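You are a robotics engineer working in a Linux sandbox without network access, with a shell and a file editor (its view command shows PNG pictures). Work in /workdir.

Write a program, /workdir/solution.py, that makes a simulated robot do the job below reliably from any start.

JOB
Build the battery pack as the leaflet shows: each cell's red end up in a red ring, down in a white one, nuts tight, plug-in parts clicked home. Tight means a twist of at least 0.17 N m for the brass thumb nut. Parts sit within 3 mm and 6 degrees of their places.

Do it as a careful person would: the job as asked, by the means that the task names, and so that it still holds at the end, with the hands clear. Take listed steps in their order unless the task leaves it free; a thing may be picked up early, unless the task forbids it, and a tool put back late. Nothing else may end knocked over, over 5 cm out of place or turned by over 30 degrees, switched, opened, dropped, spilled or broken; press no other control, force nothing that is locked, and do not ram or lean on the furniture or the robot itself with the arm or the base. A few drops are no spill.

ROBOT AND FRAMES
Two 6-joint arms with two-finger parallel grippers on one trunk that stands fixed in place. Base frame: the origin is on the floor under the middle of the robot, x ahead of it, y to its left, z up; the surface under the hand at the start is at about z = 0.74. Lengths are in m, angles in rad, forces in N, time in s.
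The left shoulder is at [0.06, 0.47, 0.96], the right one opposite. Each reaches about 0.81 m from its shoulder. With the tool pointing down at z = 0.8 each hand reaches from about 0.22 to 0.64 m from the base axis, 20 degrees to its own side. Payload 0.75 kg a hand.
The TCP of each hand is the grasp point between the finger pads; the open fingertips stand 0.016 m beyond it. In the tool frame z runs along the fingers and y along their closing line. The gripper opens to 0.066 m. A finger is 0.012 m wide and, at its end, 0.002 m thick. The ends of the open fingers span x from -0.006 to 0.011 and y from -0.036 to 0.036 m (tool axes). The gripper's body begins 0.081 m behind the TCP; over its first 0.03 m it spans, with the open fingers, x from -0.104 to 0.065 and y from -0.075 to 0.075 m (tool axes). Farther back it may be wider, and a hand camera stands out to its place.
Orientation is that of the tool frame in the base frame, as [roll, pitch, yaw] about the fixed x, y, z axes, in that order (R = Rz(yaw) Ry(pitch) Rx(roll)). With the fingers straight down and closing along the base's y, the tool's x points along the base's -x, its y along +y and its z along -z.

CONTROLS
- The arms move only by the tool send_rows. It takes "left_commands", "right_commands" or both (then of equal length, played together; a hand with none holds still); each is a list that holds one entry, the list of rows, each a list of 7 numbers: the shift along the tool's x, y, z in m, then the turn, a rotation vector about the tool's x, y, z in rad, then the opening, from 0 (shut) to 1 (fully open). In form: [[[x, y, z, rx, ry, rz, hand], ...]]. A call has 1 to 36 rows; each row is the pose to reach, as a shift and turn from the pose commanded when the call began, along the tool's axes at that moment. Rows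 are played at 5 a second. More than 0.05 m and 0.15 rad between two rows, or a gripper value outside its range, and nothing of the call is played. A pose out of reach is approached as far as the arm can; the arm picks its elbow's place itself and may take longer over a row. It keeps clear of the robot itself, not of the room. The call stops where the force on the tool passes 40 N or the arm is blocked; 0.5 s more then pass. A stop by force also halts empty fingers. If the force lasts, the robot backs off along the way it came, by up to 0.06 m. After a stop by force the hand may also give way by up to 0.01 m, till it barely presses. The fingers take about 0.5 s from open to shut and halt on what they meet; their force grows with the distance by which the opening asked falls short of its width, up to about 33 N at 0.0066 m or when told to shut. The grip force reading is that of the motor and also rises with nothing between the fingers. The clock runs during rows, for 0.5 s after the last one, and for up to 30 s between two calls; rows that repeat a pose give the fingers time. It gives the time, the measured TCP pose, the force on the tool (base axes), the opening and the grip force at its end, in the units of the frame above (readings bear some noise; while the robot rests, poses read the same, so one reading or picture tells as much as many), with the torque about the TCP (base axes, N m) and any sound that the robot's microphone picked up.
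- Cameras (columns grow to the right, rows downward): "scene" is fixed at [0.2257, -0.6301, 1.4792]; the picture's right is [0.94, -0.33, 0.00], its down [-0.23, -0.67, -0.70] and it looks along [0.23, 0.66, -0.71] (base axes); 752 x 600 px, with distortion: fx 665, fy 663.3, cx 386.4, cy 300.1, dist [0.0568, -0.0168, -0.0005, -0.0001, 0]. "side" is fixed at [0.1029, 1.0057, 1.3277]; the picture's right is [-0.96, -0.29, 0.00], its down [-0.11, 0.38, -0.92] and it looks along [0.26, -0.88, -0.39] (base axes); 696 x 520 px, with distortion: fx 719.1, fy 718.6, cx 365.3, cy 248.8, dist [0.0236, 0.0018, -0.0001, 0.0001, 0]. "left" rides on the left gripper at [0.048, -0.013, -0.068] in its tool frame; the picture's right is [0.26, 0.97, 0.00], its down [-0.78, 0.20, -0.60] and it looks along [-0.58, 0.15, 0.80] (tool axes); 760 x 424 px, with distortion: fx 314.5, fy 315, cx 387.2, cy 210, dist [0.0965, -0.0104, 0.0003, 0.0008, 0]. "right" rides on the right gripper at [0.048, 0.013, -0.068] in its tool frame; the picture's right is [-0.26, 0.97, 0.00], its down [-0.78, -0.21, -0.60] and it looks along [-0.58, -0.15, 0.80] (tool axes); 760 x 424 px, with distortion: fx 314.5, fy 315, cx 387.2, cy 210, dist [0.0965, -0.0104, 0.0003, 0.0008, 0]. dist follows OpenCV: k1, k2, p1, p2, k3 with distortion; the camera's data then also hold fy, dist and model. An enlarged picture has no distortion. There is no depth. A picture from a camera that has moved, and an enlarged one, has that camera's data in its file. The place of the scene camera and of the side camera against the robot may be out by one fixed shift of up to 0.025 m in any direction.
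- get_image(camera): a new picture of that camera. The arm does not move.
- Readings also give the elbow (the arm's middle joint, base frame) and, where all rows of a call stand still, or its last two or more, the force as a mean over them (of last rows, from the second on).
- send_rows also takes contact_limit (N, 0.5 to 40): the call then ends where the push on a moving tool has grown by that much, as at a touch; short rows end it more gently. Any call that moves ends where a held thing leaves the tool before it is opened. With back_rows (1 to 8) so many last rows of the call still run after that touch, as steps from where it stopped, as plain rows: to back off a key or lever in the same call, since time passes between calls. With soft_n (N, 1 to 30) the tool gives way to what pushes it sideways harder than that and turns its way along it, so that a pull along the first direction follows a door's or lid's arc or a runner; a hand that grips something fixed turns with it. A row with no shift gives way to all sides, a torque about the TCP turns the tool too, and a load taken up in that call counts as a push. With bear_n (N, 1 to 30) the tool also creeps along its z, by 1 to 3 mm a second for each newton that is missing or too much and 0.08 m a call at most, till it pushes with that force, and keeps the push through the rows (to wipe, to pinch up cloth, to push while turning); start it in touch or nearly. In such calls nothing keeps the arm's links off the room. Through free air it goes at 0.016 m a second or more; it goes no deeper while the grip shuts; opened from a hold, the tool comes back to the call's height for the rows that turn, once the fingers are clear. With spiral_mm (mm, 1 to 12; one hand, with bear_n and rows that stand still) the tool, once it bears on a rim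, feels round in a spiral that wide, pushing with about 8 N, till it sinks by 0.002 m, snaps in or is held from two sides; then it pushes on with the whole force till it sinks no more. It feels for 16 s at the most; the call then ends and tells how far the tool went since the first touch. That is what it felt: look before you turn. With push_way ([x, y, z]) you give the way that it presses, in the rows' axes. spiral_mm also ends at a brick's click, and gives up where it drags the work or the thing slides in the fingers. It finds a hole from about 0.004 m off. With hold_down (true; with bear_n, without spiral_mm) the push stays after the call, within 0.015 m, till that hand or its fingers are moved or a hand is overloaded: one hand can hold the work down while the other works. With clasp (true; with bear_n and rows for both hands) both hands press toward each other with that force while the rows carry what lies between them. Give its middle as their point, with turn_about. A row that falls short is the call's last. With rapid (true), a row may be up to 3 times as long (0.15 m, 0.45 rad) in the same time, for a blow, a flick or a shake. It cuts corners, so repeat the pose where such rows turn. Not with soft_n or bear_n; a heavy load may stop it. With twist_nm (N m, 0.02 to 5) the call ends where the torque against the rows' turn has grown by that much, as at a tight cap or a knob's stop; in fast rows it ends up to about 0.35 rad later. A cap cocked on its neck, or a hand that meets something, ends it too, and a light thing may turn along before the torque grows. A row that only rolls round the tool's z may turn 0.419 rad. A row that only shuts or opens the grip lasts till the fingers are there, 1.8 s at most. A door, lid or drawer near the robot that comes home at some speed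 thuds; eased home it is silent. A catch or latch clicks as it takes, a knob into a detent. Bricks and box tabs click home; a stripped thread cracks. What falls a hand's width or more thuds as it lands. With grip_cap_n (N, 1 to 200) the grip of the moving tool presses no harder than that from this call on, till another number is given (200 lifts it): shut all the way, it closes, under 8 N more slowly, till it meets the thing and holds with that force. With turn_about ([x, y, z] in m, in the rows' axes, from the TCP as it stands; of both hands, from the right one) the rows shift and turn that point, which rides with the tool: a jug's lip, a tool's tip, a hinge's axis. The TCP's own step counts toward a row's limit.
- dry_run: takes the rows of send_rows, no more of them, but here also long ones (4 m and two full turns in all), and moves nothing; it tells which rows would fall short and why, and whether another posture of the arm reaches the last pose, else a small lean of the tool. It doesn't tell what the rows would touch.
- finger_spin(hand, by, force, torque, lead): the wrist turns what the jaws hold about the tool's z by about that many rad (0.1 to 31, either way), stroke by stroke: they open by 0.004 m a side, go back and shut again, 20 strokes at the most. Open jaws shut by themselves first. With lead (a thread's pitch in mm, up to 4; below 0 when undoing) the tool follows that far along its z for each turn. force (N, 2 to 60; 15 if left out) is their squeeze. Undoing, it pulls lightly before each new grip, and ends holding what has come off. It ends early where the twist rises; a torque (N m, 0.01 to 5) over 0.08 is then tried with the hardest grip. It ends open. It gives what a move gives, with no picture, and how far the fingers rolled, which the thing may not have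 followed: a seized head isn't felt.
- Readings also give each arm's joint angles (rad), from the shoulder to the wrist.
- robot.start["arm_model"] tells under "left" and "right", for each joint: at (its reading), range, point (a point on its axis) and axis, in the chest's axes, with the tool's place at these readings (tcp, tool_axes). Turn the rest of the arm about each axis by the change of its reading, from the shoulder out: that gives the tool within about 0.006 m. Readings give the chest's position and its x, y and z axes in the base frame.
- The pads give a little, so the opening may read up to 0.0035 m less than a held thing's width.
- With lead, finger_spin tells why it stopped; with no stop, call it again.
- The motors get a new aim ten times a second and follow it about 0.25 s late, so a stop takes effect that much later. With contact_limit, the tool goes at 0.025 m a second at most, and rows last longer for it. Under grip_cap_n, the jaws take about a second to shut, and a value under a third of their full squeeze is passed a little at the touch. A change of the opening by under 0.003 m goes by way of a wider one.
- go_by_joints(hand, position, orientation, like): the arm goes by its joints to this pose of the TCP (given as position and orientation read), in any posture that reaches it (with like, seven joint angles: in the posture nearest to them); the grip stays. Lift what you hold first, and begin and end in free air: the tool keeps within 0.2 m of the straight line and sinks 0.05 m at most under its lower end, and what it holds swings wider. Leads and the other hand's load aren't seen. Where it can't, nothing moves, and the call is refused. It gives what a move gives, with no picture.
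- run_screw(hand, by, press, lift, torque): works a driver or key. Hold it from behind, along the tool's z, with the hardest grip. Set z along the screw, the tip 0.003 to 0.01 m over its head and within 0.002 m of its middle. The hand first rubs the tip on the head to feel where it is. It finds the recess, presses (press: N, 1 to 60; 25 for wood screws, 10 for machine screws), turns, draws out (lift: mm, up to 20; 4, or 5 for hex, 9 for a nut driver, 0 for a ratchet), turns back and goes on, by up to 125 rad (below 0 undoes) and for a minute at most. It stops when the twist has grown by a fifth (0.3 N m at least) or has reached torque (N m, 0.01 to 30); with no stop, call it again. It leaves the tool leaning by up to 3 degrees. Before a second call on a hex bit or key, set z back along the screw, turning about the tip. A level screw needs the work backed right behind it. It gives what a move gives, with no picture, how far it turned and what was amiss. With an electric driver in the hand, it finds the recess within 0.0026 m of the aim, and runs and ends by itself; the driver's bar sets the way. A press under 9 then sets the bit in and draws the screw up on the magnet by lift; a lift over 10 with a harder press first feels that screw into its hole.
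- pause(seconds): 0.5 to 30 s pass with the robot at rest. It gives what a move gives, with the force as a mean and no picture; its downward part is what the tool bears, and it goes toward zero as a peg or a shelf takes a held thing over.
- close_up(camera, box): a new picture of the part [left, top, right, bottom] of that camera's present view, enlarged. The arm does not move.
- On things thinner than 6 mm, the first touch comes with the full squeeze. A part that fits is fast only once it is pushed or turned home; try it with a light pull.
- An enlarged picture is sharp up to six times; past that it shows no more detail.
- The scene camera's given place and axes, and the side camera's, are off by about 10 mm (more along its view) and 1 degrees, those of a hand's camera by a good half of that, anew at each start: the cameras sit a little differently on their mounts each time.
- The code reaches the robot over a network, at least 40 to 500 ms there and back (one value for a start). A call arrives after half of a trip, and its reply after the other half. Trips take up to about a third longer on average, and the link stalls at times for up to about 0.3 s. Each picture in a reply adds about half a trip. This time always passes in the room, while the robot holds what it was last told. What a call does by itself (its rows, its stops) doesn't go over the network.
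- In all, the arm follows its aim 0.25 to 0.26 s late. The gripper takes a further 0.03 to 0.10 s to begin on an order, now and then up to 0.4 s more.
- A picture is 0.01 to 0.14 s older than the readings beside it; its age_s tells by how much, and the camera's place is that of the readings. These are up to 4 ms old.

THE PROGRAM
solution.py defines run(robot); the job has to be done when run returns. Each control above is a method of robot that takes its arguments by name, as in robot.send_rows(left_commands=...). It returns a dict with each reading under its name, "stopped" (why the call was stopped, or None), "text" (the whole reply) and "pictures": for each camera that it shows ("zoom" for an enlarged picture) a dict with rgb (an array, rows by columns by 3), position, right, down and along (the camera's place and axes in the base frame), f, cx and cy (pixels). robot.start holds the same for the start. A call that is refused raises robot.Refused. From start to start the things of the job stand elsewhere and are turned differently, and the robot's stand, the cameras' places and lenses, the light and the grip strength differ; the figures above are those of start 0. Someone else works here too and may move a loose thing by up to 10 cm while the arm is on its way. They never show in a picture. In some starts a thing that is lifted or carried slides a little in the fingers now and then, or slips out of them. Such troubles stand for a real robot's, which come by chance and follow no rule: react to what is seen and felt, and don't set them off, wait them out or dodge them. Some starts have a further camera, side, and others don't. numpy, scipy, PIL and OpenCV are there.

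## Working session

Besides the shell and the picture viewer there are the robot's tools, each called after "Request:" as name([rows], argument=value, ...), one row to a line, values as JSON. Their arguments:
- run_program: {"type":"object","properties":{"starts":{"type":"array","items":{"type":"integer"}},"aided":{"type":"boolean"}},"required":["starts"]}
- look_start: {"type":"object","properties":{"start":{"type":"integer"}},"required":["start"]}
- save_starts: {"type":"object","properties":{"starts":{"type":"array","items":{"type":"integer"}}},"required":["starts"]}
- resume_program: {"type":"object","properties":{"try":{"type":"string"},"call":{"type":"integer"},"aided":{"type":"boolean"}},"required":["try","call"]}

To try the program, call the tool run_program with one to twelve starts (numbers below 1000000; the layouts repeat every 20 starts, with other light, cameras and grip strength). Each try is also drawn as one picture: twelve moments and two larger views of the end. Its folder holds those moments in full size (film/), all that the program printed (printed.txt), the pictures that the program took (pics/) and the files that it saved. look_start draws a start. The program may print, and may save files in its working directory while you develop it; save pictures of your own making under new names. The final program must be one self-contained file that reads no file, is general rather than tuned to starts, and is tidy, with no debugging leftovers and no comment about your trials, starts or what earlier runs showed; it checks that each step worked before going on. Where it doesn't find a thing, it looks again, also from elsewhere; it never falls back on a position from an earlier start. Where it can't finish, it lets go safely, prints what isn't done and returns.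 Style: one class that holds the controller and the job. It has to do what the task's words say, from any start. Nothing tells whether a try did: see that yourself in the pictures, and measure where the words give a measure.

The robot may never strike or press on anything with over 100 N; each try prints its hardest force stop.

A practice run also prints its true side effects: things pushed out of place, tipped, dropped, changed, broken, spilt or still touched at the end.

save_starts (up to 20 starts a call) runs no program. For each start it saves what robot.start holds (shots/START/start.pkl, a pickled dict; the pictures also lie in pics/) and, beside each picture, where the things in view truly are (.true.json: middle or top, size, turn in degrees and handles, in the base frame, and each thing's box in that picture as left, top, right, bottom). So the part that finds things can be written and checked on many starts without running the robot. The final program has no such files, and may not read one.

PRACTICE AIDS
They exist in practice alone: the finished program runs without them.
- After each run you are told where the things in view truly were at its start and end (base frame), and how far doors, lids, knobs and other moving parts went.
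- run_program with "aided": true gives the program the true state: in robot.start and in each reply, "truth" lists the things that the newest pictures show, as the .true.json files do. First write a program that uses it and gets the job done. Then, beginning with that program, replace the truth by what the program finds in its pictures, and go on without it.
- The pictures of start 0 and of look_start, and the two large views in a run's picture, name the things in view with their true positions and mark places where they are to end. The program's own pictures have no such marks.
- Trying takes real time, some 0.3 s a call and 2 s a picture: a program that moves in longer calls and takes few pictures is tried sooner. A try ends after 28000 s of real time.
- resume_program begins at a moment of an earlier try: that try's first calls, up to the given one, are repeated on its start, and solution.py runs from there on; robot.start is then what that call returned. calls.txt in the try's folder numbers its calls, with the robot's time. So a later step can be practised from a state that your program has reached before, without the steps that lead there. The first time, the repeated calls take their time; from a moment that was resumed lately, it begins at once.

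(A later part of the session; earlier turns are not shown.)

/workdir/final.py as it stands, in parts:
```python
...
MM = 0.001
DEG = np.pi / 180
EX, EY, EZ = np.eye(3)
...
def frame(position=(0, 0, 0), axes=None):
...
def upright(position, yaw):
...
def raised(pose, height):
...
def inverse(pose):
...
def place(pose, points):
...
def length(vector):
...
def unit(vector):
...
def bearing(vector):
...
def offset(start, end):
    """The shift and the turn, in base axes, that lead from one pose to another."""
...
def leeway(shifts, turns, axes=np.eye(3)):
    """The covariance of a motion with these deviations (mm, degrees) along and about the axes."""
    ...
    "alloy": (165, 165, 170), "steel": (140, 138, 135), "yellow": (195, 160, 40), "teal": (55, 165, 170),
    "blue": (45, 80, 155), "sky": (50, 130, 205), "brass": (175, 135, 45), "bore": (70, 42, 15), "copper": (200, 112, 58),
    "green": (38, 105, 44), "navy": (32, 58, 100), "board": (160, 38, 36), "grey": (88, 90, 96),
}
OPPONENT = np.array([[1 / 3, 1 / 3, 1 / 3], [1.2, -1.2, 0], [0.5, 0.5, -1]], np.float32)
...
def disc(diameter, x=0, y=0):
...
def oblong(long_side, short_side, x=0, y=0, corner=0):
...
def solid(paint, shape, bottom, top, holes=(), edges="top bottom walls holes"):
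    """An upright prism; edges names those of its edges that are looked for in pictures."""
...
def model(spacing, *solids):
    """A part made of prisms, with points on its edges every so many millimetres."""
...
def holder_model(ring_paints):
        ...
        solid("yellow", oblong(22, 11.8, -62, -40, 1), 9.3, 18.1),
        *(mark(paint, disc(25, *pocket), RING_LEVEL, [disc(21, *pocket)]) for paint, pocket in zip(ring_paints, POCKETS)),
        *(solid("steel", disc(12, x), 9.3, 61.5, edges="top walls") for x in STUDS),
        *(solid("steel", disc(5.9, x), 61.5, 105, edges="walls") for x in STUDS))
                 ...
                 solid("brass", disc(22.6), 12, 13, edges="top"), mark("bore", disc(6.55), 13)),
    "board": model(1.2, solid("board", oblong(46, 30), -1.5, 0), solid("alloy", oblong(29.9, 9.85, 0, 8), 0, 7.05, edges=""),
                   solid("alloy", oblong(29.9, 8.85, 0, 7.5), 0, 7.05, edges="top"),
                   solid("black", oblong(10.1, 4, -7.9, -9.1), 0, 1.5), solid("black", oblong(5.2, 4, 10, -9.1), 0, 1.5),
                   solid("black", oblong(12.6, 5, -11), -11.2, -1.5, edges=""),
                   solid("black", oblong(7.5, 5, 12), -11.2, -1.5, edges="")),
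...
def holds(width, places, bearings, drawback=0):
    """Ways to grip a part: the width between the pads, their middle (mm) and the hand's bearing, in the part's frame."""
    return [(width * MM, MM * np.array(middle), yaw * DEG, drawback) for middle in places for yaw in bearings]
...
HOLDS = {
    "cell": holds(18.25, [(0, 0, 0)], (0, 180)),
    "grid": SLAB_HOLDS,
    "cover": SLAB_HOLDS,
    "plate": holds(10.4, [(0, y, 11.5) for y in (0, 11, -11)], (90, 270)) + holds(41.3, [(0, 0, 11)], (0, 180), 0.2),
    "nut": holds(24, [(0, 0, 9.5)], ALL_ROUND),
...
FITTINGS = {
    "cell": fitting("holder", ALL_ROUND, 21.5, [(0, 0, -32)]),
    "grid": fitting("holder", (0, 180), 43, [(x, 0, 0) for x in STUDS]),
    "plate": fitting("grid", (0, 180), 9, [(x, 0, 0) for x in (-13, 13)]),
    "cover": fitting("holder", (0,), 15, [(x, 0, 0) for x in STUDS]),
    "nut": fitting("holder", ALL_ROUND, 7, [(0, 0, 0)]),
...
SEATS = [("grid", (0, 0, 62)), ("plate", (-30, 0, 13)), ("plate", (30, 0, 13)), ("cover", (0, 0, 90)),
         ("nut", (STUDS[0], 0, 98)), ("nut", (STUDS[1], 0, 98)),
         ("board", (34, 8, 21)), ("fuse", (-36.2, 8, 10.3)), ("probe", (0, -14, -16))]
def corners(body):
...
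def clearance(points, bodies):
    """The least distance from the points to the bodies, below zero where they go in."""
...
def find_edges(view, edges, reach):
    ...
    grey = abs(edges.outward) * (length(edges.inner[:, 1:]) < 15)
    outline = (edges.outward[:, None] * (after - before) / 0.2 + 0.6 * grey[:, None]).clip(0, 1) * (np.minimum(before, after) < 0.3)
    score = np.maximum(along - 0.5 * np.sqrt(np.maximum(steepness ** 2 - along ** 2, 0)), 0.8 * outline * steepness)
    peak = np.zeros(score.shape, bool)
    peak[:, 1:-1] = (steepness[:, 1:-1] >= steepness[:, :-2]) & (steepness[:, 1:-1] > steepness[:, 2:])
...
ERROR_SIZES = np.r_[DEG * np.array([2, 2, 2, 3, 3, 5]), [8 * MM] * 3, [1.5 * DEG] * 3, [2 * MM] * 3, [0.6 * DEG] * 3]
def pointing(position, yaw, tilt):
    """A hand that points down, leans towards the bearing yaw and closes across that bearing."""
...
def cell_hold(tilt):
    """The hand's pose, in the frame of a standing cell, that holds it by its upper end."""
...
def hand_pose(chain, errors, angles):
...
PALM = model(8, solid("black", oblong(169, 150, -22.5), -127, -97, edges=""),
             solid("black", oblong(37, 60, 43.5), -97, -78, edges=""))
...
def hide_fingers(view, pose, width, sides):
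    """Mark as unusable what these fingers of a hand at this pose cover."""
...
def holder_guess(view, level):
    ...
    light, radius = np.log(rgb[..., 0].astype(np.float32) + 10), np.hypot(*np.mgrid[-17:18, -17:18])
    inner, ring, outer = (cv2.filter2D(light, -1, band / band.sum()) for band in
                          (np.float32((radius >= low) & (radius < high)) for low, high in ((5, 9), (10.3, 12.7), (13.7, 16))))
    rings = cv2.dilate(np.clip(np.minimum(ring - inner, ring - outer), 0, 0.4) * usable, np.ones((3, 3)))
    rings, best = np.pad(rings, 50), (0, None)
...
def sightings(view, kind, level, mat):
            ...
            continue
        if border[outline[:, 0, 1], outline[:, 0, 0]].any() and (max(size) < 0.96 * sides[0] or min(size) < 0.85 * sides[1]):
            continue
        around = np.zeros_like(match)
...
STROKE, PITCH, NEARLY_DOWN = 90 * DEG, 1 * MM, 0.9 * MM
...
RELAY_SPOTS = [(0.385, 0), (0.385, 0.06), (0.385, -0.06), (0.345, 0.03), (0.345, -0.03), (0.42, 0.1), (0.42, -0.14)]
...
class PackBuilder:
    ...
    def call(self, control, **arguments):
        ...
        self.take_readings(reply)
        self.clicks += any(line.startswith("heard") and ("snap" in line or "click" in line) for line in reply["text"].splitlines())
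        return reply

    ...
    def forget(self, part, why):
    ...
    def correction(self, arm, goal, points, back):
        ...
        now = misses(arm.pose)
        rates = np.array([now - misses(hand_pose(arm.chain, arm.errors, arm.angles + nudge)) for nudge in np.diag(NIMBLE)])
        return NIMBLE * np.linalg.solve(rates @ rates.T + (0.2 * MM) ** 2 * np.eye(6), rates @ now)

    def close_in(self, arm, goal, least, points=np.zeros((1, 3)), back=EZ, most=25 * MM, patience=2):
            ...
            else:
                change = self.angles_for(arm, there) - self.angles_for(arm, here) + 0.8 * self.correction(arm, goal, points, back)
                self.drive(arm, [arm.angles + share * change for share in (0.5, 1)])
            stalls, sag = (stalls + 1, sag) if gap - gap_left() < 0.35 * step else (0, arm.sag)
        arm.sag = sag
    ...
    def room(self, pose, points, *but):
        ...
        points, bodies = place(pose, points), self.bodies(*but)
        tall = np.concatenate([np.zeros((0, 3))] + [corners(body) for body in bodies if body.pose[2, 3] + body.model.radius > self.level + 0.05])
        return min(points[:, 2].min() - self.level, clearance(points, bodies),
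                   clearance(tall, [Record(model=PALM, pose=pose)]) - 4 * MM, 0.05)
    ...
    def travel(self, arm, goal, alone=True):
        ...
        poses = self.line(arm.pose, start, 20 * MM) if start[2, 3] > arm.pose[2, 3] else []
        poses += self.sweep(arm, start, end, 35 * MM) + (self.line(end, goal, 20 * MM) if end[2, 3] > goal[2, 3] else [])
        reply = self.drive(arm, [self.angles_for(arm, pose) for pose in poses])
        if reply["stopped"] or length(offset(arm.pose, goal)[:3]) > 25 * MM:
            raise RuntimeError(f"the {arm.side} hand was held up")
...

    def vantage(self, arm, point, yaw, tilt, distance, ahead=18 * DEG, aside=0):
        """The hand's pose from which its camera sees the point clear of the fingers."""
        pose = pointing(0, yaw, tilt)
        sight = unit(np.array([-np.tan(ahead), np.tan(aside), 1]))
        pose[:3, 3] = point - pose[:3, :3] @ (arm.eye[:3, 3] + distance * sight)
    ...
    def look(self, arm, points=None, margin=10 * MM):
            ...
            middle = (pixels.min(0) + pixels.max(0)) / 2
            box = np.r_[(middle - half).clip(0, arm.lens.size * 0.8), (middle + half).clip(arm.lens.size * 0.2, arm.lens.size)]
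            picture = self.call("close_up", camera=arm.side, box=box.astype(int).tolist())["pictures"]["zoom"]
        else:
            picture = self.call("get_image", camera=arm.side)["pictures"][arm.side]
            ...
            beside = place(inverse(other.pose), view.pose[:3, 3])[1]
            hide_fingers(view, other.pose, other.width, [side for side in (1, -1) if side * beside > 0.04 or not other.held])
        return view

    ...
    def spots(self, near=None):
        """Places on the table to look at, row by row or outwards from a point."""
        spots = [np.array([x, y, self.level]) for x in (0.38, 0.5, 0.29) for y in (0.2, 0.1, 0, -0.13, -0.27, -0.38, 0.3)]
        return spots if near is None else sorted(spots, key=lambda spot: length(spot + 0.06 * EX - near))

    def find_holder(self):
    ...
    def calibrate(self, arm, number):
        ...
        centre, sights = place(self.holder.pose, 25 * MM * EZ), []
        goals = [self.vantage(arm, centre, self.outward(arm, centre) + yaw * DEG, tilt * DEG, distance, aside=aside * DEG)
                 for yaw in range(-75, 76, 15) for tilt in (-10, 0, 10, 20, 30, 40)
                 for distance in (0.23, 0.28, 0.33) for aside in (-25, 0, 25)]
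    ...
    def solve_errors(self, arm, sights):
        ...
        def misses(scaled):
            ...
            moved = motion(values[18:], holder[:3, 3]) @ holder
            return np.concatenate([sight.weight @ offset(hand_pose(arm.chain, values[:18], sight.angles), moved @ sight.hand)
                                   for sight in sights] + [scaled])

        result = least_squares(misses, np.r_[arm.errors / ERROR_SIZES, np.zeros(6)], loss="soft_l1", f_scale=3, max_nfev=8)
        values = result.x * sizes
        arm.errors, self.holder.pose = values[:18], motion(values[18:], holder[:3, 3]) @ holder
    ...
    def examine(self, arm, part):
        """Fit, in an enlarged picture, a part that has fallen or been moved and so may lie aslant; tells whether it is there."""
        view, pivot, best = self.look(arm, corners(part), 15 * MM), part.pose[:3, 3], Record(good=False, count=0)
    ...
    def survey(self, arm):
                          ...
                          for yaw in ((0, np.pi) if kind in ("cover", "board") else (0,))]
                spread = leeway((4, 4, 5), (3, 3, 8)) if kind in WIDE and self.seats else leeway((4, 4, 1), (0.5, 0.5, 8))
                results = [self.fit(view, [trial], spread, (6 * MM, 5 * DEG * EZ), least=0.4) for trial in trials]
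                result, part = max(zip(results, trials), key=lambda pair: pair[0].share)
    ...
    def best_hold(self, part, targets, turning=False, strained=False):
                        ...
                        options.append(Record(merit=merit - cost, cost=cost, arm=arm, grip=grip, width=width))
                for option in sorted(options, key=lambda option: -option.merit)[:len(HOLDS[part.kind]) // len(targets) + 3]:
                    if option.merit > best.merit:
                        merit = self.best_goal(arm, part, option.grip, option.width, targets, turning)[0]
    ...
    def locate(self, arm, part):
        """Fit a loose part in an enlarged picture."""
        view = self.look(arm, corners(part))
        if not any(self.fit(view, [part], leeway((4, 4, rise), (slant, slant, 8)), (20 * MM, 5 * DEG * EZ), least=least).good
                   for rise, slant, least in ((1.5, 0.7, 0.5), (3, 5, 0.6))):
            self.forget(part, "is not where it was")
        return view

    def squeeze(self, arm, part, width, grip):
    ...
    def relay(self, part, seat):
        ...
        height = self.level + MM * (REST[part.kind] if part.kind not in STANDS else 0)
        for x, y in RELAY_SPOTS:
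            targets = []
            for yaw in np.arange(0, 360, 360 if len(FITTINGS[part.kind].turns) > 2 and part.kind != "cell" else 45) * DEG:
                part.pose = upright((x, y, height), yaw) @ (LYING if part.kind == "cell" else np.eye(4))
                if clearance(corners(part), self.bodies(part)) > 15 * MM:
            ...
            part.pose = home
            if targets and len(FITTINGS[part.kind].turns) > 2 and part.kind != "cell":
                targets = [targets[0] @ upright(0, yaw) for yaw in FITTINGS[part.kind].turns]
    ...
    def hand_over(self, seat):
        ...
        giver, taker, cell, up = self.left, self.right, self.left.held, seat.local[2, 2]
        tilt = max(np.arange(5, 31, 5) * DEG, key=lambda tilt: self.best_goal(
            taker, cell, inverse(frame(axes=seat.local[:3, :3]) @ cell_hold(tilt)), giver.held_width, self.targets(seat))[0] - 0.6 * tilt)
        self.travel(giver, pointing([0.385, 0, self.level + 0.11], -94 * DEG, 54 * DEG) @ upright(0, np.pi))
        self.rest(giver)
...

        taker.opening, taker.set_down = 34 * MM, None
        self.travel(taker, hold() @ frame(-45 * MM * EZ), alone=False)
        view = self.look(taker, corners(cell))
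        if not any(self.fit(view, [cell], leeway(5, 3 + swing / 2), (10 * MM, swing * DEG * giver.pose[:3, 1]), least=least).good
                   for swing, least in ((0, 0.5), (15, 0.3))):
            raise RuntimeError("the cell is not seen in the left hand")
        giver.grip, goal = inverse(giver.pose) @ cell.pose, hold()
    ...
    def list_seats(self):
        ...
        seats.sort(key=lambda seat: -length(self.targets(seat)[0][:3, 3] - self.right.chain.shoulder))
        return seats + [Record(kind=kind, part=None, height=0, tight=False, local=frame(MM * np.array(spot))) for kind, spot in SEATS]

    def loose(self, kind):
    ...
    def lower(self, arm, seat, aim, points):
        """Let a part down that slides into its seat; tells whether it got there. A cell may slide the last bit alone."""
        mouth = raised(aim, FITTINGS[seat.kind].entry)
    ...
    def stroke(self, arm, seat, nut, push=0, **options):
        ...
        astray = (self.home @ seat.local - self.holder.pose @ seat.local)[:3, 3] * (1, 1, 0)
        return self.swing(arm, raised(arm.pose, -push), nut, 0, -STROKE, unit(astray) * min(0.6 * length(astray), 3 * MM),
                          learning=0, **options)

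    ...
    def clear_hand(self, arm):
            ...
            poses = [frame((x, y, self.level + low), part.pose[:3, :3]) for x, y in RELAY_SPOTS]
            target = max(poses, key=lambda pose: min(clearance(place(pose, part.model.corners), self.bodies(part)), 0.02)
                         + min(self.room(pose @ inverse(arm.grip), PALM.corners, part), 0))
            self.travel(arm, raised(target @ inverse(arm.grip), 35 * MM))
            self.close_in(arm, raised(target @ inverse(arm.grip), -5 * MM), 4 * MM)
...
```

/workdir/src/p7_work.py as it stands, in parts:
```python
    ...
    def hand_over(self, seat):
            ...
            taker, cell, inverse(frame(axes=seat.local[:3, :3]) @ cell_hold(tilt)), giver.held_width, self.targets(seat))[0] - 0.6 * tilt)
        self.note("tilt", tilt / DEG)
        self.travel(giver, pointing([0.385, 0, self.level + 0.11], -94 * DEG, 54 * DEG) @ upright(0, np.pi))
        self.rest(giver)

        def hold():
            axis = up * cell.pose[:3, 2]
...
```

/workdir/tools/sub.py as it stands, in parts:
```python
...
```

```bash
cd /workdir; cat > tools/t.py <<'E'
exec(open('/workdir/tools/sub.py').read())
sub('p2','''    "blue": (45, 80, 155), "sky": (50, 130, 205), "brass": (175, 135, 45), "bore": (70, 42, 15), "copper": (200, 112, 58),
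    "green": (38, 105, 44), "navy": (32, 58, 100), "board": (160, 38, 36), "grey": (88, 90, 96),''','''    "blue": (45, 80, 155), "sky": (50, 130, 205), "brass": (175, 135, 45), "bore": (70, 42, 15),
    "copper": (200, 112, 58), "green": (38, 105, 44), "navy": (32, 58, 100), "board": (160, 38, 36),
    "grey": (88, 90, 96),''')
sub('p2','''[disc(21, *pocket)]) for paint, pocket in''','''[disc(21, *pocket)])
          for paint, pocket in''')
sub('p2','''-1.5, 0), solid("alloy", oblong(29.9, 9.85''','''-1.5, 0),
                   solid("alloy", oblong(29.9, 9.85''')
sub('p2','''0, 1.5), solid("black", oblong(5.2, 4''','''0, 1.5),
                   solid("black", oblong(5.2, 4''')
sub('p2','''"""Ways to grip a part: the width between the pads, their middle (mm) and the hand's bearing, in the part's frame."""''','''"""Ways to grip a part, in its frame: the width between the pads, their middle (mm) and the hand's bearing."""''')
sub('p3','''    outline = (edges.outward[:, None] * (after - before) / 0.2 + 0.6 * grey[:, None]).clip(0, 1) * (np.minimum(before, after) < 0.3)
''','''    outline = (edges.outward[:, None] * (after - before) / 0.2 + 0.6 * grey[:, None]).clip(0, 1)
    outline *= np.minimum(before, after) < 0.3
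''')
sub('p5','''    inner, ring, outer = (cv2.filter2D(light, -1, band / band.sum()) for band in
                          (np.float32((radius >= low) & (radius < high)) for low, high in ((5, 9), (10.3, 12.7), (13.7, 16))))
''','''    bands = [np.float32((radius >= low) & (radius < high)) for low, high in ((5, 9), (10.3, 12.7), (13.7, 16))]
    inner, ring, outer = (cv2.filter2D(light, -1, band / band.sum()) for band in bands)
''')
sub('p5','''        if border[outline[:, 0, 1], outline[:, 0, 0]].any() and (max(size) < 0.96 * sides[0] or min(size) < 0.85 * sides[1]):
''','''        cut_off = border[outline[:, 0, 1], outline[:, 0, 0]].any()
        if cut_off and (max(size) < 0.96 * sides[0] or min(size) < 0.85 * sides[1]):
''')
sub('p6','''        self.clicks += any(line.startswith("heard") and ("snap" in line or "click" in line) for line in reply["text"].splitlines())
''','''        sounds = " ".join(line for line in reply["text"].splitlines() if line.startswith("heard"))
        self.clicks += "snap" in sounds or "click" in sounds
''')
sub('p6','''        rates = np.array([now - misses(hand_pose(arm.chain, arm.errors, arm.angles + nudge)) for nudge in np.diag(NIMBLE)])
''','''        rates = now - [misses(hand_pose(arm.chain, arm.errors, arm.angles + nudge)) for nudge in np.diag(NIMBLE)]
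''')
sub('p6','''                change = self.angles_for(arm, there) - self.angles_for(arm, here) + 0.8 * self.correction(arm, goal, points, back)
''','''                change = self.angles_for(arm, there) - self.angles_for(arm, here)
                change += 0.8 * self.correction(arm, goal, points, back)
''')
sub('p6','''        tall = np.concatenate([np.zeros((0, 3))] + [corners(body) for body in bodies if body.pose[2, 3] + body.model.radius > self.level + 0.05])
''','''        tall = [corners(body) for body in bodies if body.pose[2, 3] + body.model.radius > self.level + 0.05]
        tall = np.concatenate([np.zeros((0, 3))] + tall)
''')
sub('p6','''        poses += self.sweep(arm, start, end, 35 * MM) + (self.line(end, goal, 20 * MM) if end[2, 3] > goal[2, 3] else [])
''','''        poses += self.sweep(arm, start, end, 35 * MM)
        poses += self.line(end, goal, 20 * MM) if end[2, 3] > goal[2, 3] else []
''')
sub('p6','''            box = np.r_[(middle - half).clip(0, arm.lens.size * 0.8), (middle + half).clip(arm.lens.size * 0.2, arm.lens.size)]
''','''            box = np.r_[(middle - half).clip(0, arm.lens.size * 0.8),
                        (middle + half).clip(arm.lens.size * 0.2, arm.lens.size)]
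''')
sub('p6','''            hide_fingers(view, other.pose, other.width, [side for side in (1, -1) if side * beside > 0.04 or not other.held])
''','''            in_front = [side for side in (1, -1) if side * beside > 0.04 or not other.held]
            hide_fingers(view, other.pose, other.width, in_front)
''')
sub('p6','''        spots = [np.array([x, y, self.level]) for x in (0.38, 0.5, 0.29) for y in (0.2, 0.1, 0, -0.13, -0.27, -0.38, 0.3)]
''','''        spots = [np.array([x, y, self.level])
                 for x in (0.38, 0.5, 0.29) for y in (0.2, 0.1, 0, -0.13, -0.27, -0.38, 0.3)]
''')
sub('p6','''        goals = [self.vantage(arm, centre, self.outward(arm, centre) + yaw * DEG, tilt * DEG, distance, aside=aside * DEG)
''','''        goals = [self.vantage(arm, centre, self.outward(arm, centre) + yaw * DEG, tilt * DEG, distance, aside * DEG)
''')
sub('p6','''    def vantage(self, arm, point, yaw, tilt, distance, ahead=18 * DEG, aside=0):''','''    def vantage(self, arm, point, yaw, tilt, distance, aside=0):''')
sub('p6','''-np.tan(ahead), np.tan(aside)''','''-np.tan(18 * DEG), np.tan(aside)''')
sub('p6','''            return np.concatenate([sight.weight @ offset(hand_pose(arm.chain, values[:18], sight.angles), moved @ sight.hand)
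                                   for sight in sights] + [scaled])
''','''            hands = [hand_pose(arm.chain, values[:18], sight.angles) for sight in sights]
            return np.concatenate([sight.weight @ offset(hand, moved @ sight.hand)
                                   for sight, hand in zip(sights, hands)] + [scaled])
''')
sub('p6','''        result = least_squares(misses, np.r_[arm.errors / ERROR_SIZES, np.zeros(6)], loss="soft_l1", f_scale=3, max_nfev=8)
''','''        guess = np.r_[arm.errors / ERROR_SIZES, np.zeros(6)]
        result = least_squares(misses, guess, loss="soft_l1", f_scale=3, max_nfev=8)
''')
sub('p6','''"""Fit, in an enlarged picture, a part that has fallen or been moved and so may lie aslant; tells whether it is there."""''','''"""Look closely at a part that has fallen or been moved, and may lie aslant; tells whether it is there."""''')
sub('p6','''                spread = leeway((4, 4, 5), (3, 3, 8)) if kind in WIDE and self.seats else leeway((4, 4, 1), (0.5, 0.5, 8))
''','''                off_rails = kind in WIDE and self.seats
                spread = leeway((4, 4, 5), (3, 3, 8)) if off_rails else leeway((4, 4, 1), (0.5, 0.5, 8))
''')
sub('p7','''                for option in sorted(options, key=lambda option: -option.merit)[:len(HOLDS[part.kind]) // len(targets) + 3]:
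''','''                options.sort(key=lambda option: -option.merit)
                for option in options[:len(HOLDS[part.kind]) // len(targets) + 3]:
''')
sub('p7','''        view = self.look(arm, corners(part))
        if not any(self.fit(view, [part], leeway((4, 4, rise), (slant, slant, 8)), (20 * MM, 5 * DEG * EZ), least=least).good
                   for rise, slant, least in ((1.5, 0.7, 0.5), (3, 5, 0.6))):
            self.forget(part, "is not where it was")
        return view
''','''        view = self.look(arm, corners(part))
        for spread, least in ((leeway((4, 4, 1.5), (0.7, 0.7, 8)), 0.5), (leeway((4, 4, 3), (5, 5, 8)), 0.6)):
            if self.fit(view, [part], spread, (20 * MM, 5 * DEG * EZ), least=least).good:
                return view
        self.forget(part, "is not where it was")
''')
sub('p7','''        for x, y in RELAY_SPOTS:
            targets = []
            for yaw in np.arange(0, 360, 360 if len(FITTINGS[part.kind].turns) > 2 and part.kind != "cell" else 45) * DEG:
''','''        stands_round = len(FITTINGS[part.kind].turns) > 2 and part.kind != "cell"
        for x, y in RELAY_SPOTS:
            targets = []
            for yaw in np.arange(0, 360, 360 if stands_round else 45) * DEG:
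''')
sub('p7','''            if targets and len(FITTINGS[part.kind].turns) > 2 and part.kind != "cell":''','''            if targets and stands_round:''')
sub('p7','''        tilt = max(np.arange(5, 31, 5) * DEG, key=lambda tilt: self.best_goal(
            taker, cell, inverse(frame(axes=seat.local[:3, :3]) @ cell_hold(tilt)), giver.held_width, self.targets(seat))[0] - 0.6 * tilt)
''','''
        def worth(tilt):
            grip = inverse(frame(axes=seat.local[:3, :3]) @ cell_hold(tilt))
            return self.best_goal(taker, cell, grip, giver.held_width, self.targets(seat))[0] - 0.6 * tilt

''')
sub('p7','''        self.note("tilt", tilt / DEG)
        self.travel(giver, pointing([0.385, 0, self.level + 0.11], -94 * DEG, 54 * DEG) @ upright(0, np.pi))
        self.rest(giver)

''','')
sub('p7','''        taker.opening, taker.set_down = 34 * MM, None
''','''        tilt = max(np.arange(5, 31, 5) * DEG, key=worth)
        self.note("tilt", tilt / DEG)
        self.travel(giver, pointing([0.385, 0, self.level + 0.11], -94 * DEG, 54 * DEG) @ upright(0, np.pi))
        self.rest(giver)
        taker.opening, taker.set_down = 34 * MM, None
''')
sub('p7','''        if not any(self.fit(view, [cell], leeway(5, 3 + swing / 2), (10 * MM, swing * DEG * giver.pose[:3, 1]), least=least).good
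                   for swing, least in ((0, 0.5), (15, 0.3))):
            raise''','''        for swing, least in ((0, 0.5), (15, 0.3)):
            doubt = (10 * MM, swing * DEG * giver.pose[:3, 1])
            if self.fit(view, [cell], leeway(5, 3 + swing / 2), doubt, least=least).good:
                break
        else:
            raise''')
sub('p7','''        return seats + [Record(kind=kind, part=None, height=0, tight=False, local=frame(MM * np.array(spot))) for kind, spot in SEATS]''','''        return seats + [Record(kind=kind, part=None, height=0, tight=False, local=frame(MM * np.array(spot)))
                        for kind, spot in SEATS]''')
sub('p7','''"""Let a part down that slides into its seat; tells whether it got there. A cell may slide the last bit alone."""''','''"""Let a part slide down into its seat; tells whether it got there. A cell may go the last bit alone."""''')
sub('p8','''        return self.swing(arm, raised(arm.pose, -push), nut, 0, -STROKE, unit(astray) * min(0.6 * length(astray), 3 * MM),
                          learning=0, **options)''','''        draw = unit(astray) * min(0.6 * length(astray), 3 * MM)
        return self.swing(arm, raised(arm.pose, -push), nut, 0, -STROKE, draw, learning=0, **options)''')
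sub('p9','''            target = max(poses, key=lambda pose: min(clearance(place(pose, part.model.corners), self.bodies(part)), 0.02)
                         + min(self.room(pose @ inverse(arm.grip), PALM.corners, part), 0))
''','''            rooms = [min(clearance(place(pose, part.model.corners), self.bodies(part)), 0.02)
                     + min(self.room(pose @ inverse(arm.grip), PALM.corners, part), 0) for pose in poses]
            target = poses[np.argmax(rooms)]
''')
E
python3 tools/t.py; python3 tools/build.py; grep -n "vantage(" src/*; grep -n '.\{121,\}' final.py; sed -n '/def hand_over/,/def list_seats/p' final.py
```

```text
unused globals []
undefined set()
unread fields set()
1806 lines; over 120: 0 max 120
src/p6_control.py:244:    def vantage(self, arm, point, yaw, tilt, distance, aside=0):
src/p6_control.py:255:                goal = self.vantage(arm, point, yaw, tilt, distance)
src/p6_control.py:340:        goals = [self.vantage(arm, centre, self.outward(arm, centre) + yaw * DEG, tilt * DEG, distance, aside * DEG)
    def hand_over(self, seat):
        """Pass the cell from the left hand to the right one, which takes it by its upper end."""
        giver, taker, cell, up = self.left, self.right, self.left.held, seat.local[2, 2]

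        def worth(tilt):
            grip = inverse(frame(axes=seat.local[:3, :3]) @ cell_hold(tilt))
            return self.best_goal(taker, cell, grip, giver.held_width, self.targets(seat))[0] - 0.6 * tilt

        def hold():
            axis = up * cell.pose[:3, 2]
            across = unit(np.cross(EZ, -axis))
            return frame(cell.pose[:3, 3], np.c_[np.cross(across, axis), across, axis]) @ cell_hold(tilt)

        tilt = max(np.arange(5, 31, 5) * DEG, key=worth)
        self.travel(giver, pointing([0.385, 0, self.level + 0.11], -94 * DEG, 54 * DEG) @ upright(0, np.pi))
        self.rest(giver)
        taker.opening, taker.set_down = 34 * MM, None
        self.travel(taker, hold() @ frame(-45 * MM * EZ), alone=False)
        view = self.look(taker, corners(cell))
        for swing, least in ((0, 0.5), (15, 0.3)):
            doubt = (10 * MM, swing * DEG * giver.pose[:3, 1])
            if self.fit(view, [cell], leeway(5, 3 + swing / 2), doubt, least=least).good:
                break
        else:
            raise RuntimeError("the cell is not seen in the left hand")
        giver.grip, goal = inverse(giver.pose) @ cell.pose, hold()
        self.close_in(taker, goal, 9 * MM, back=-goal[:3, 2])
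        self.squeeze(taker, cell, HOLDS["cell"][0][0], inverse(goal) @ cell.pose)
        self.let_go(giver, 8 * MM)
        self.glide(giver, giver.pose @ frame(-45 * MM * EZ))

    # ------------------------------------------------------------------------ setting in

    def list_seats(self):
```

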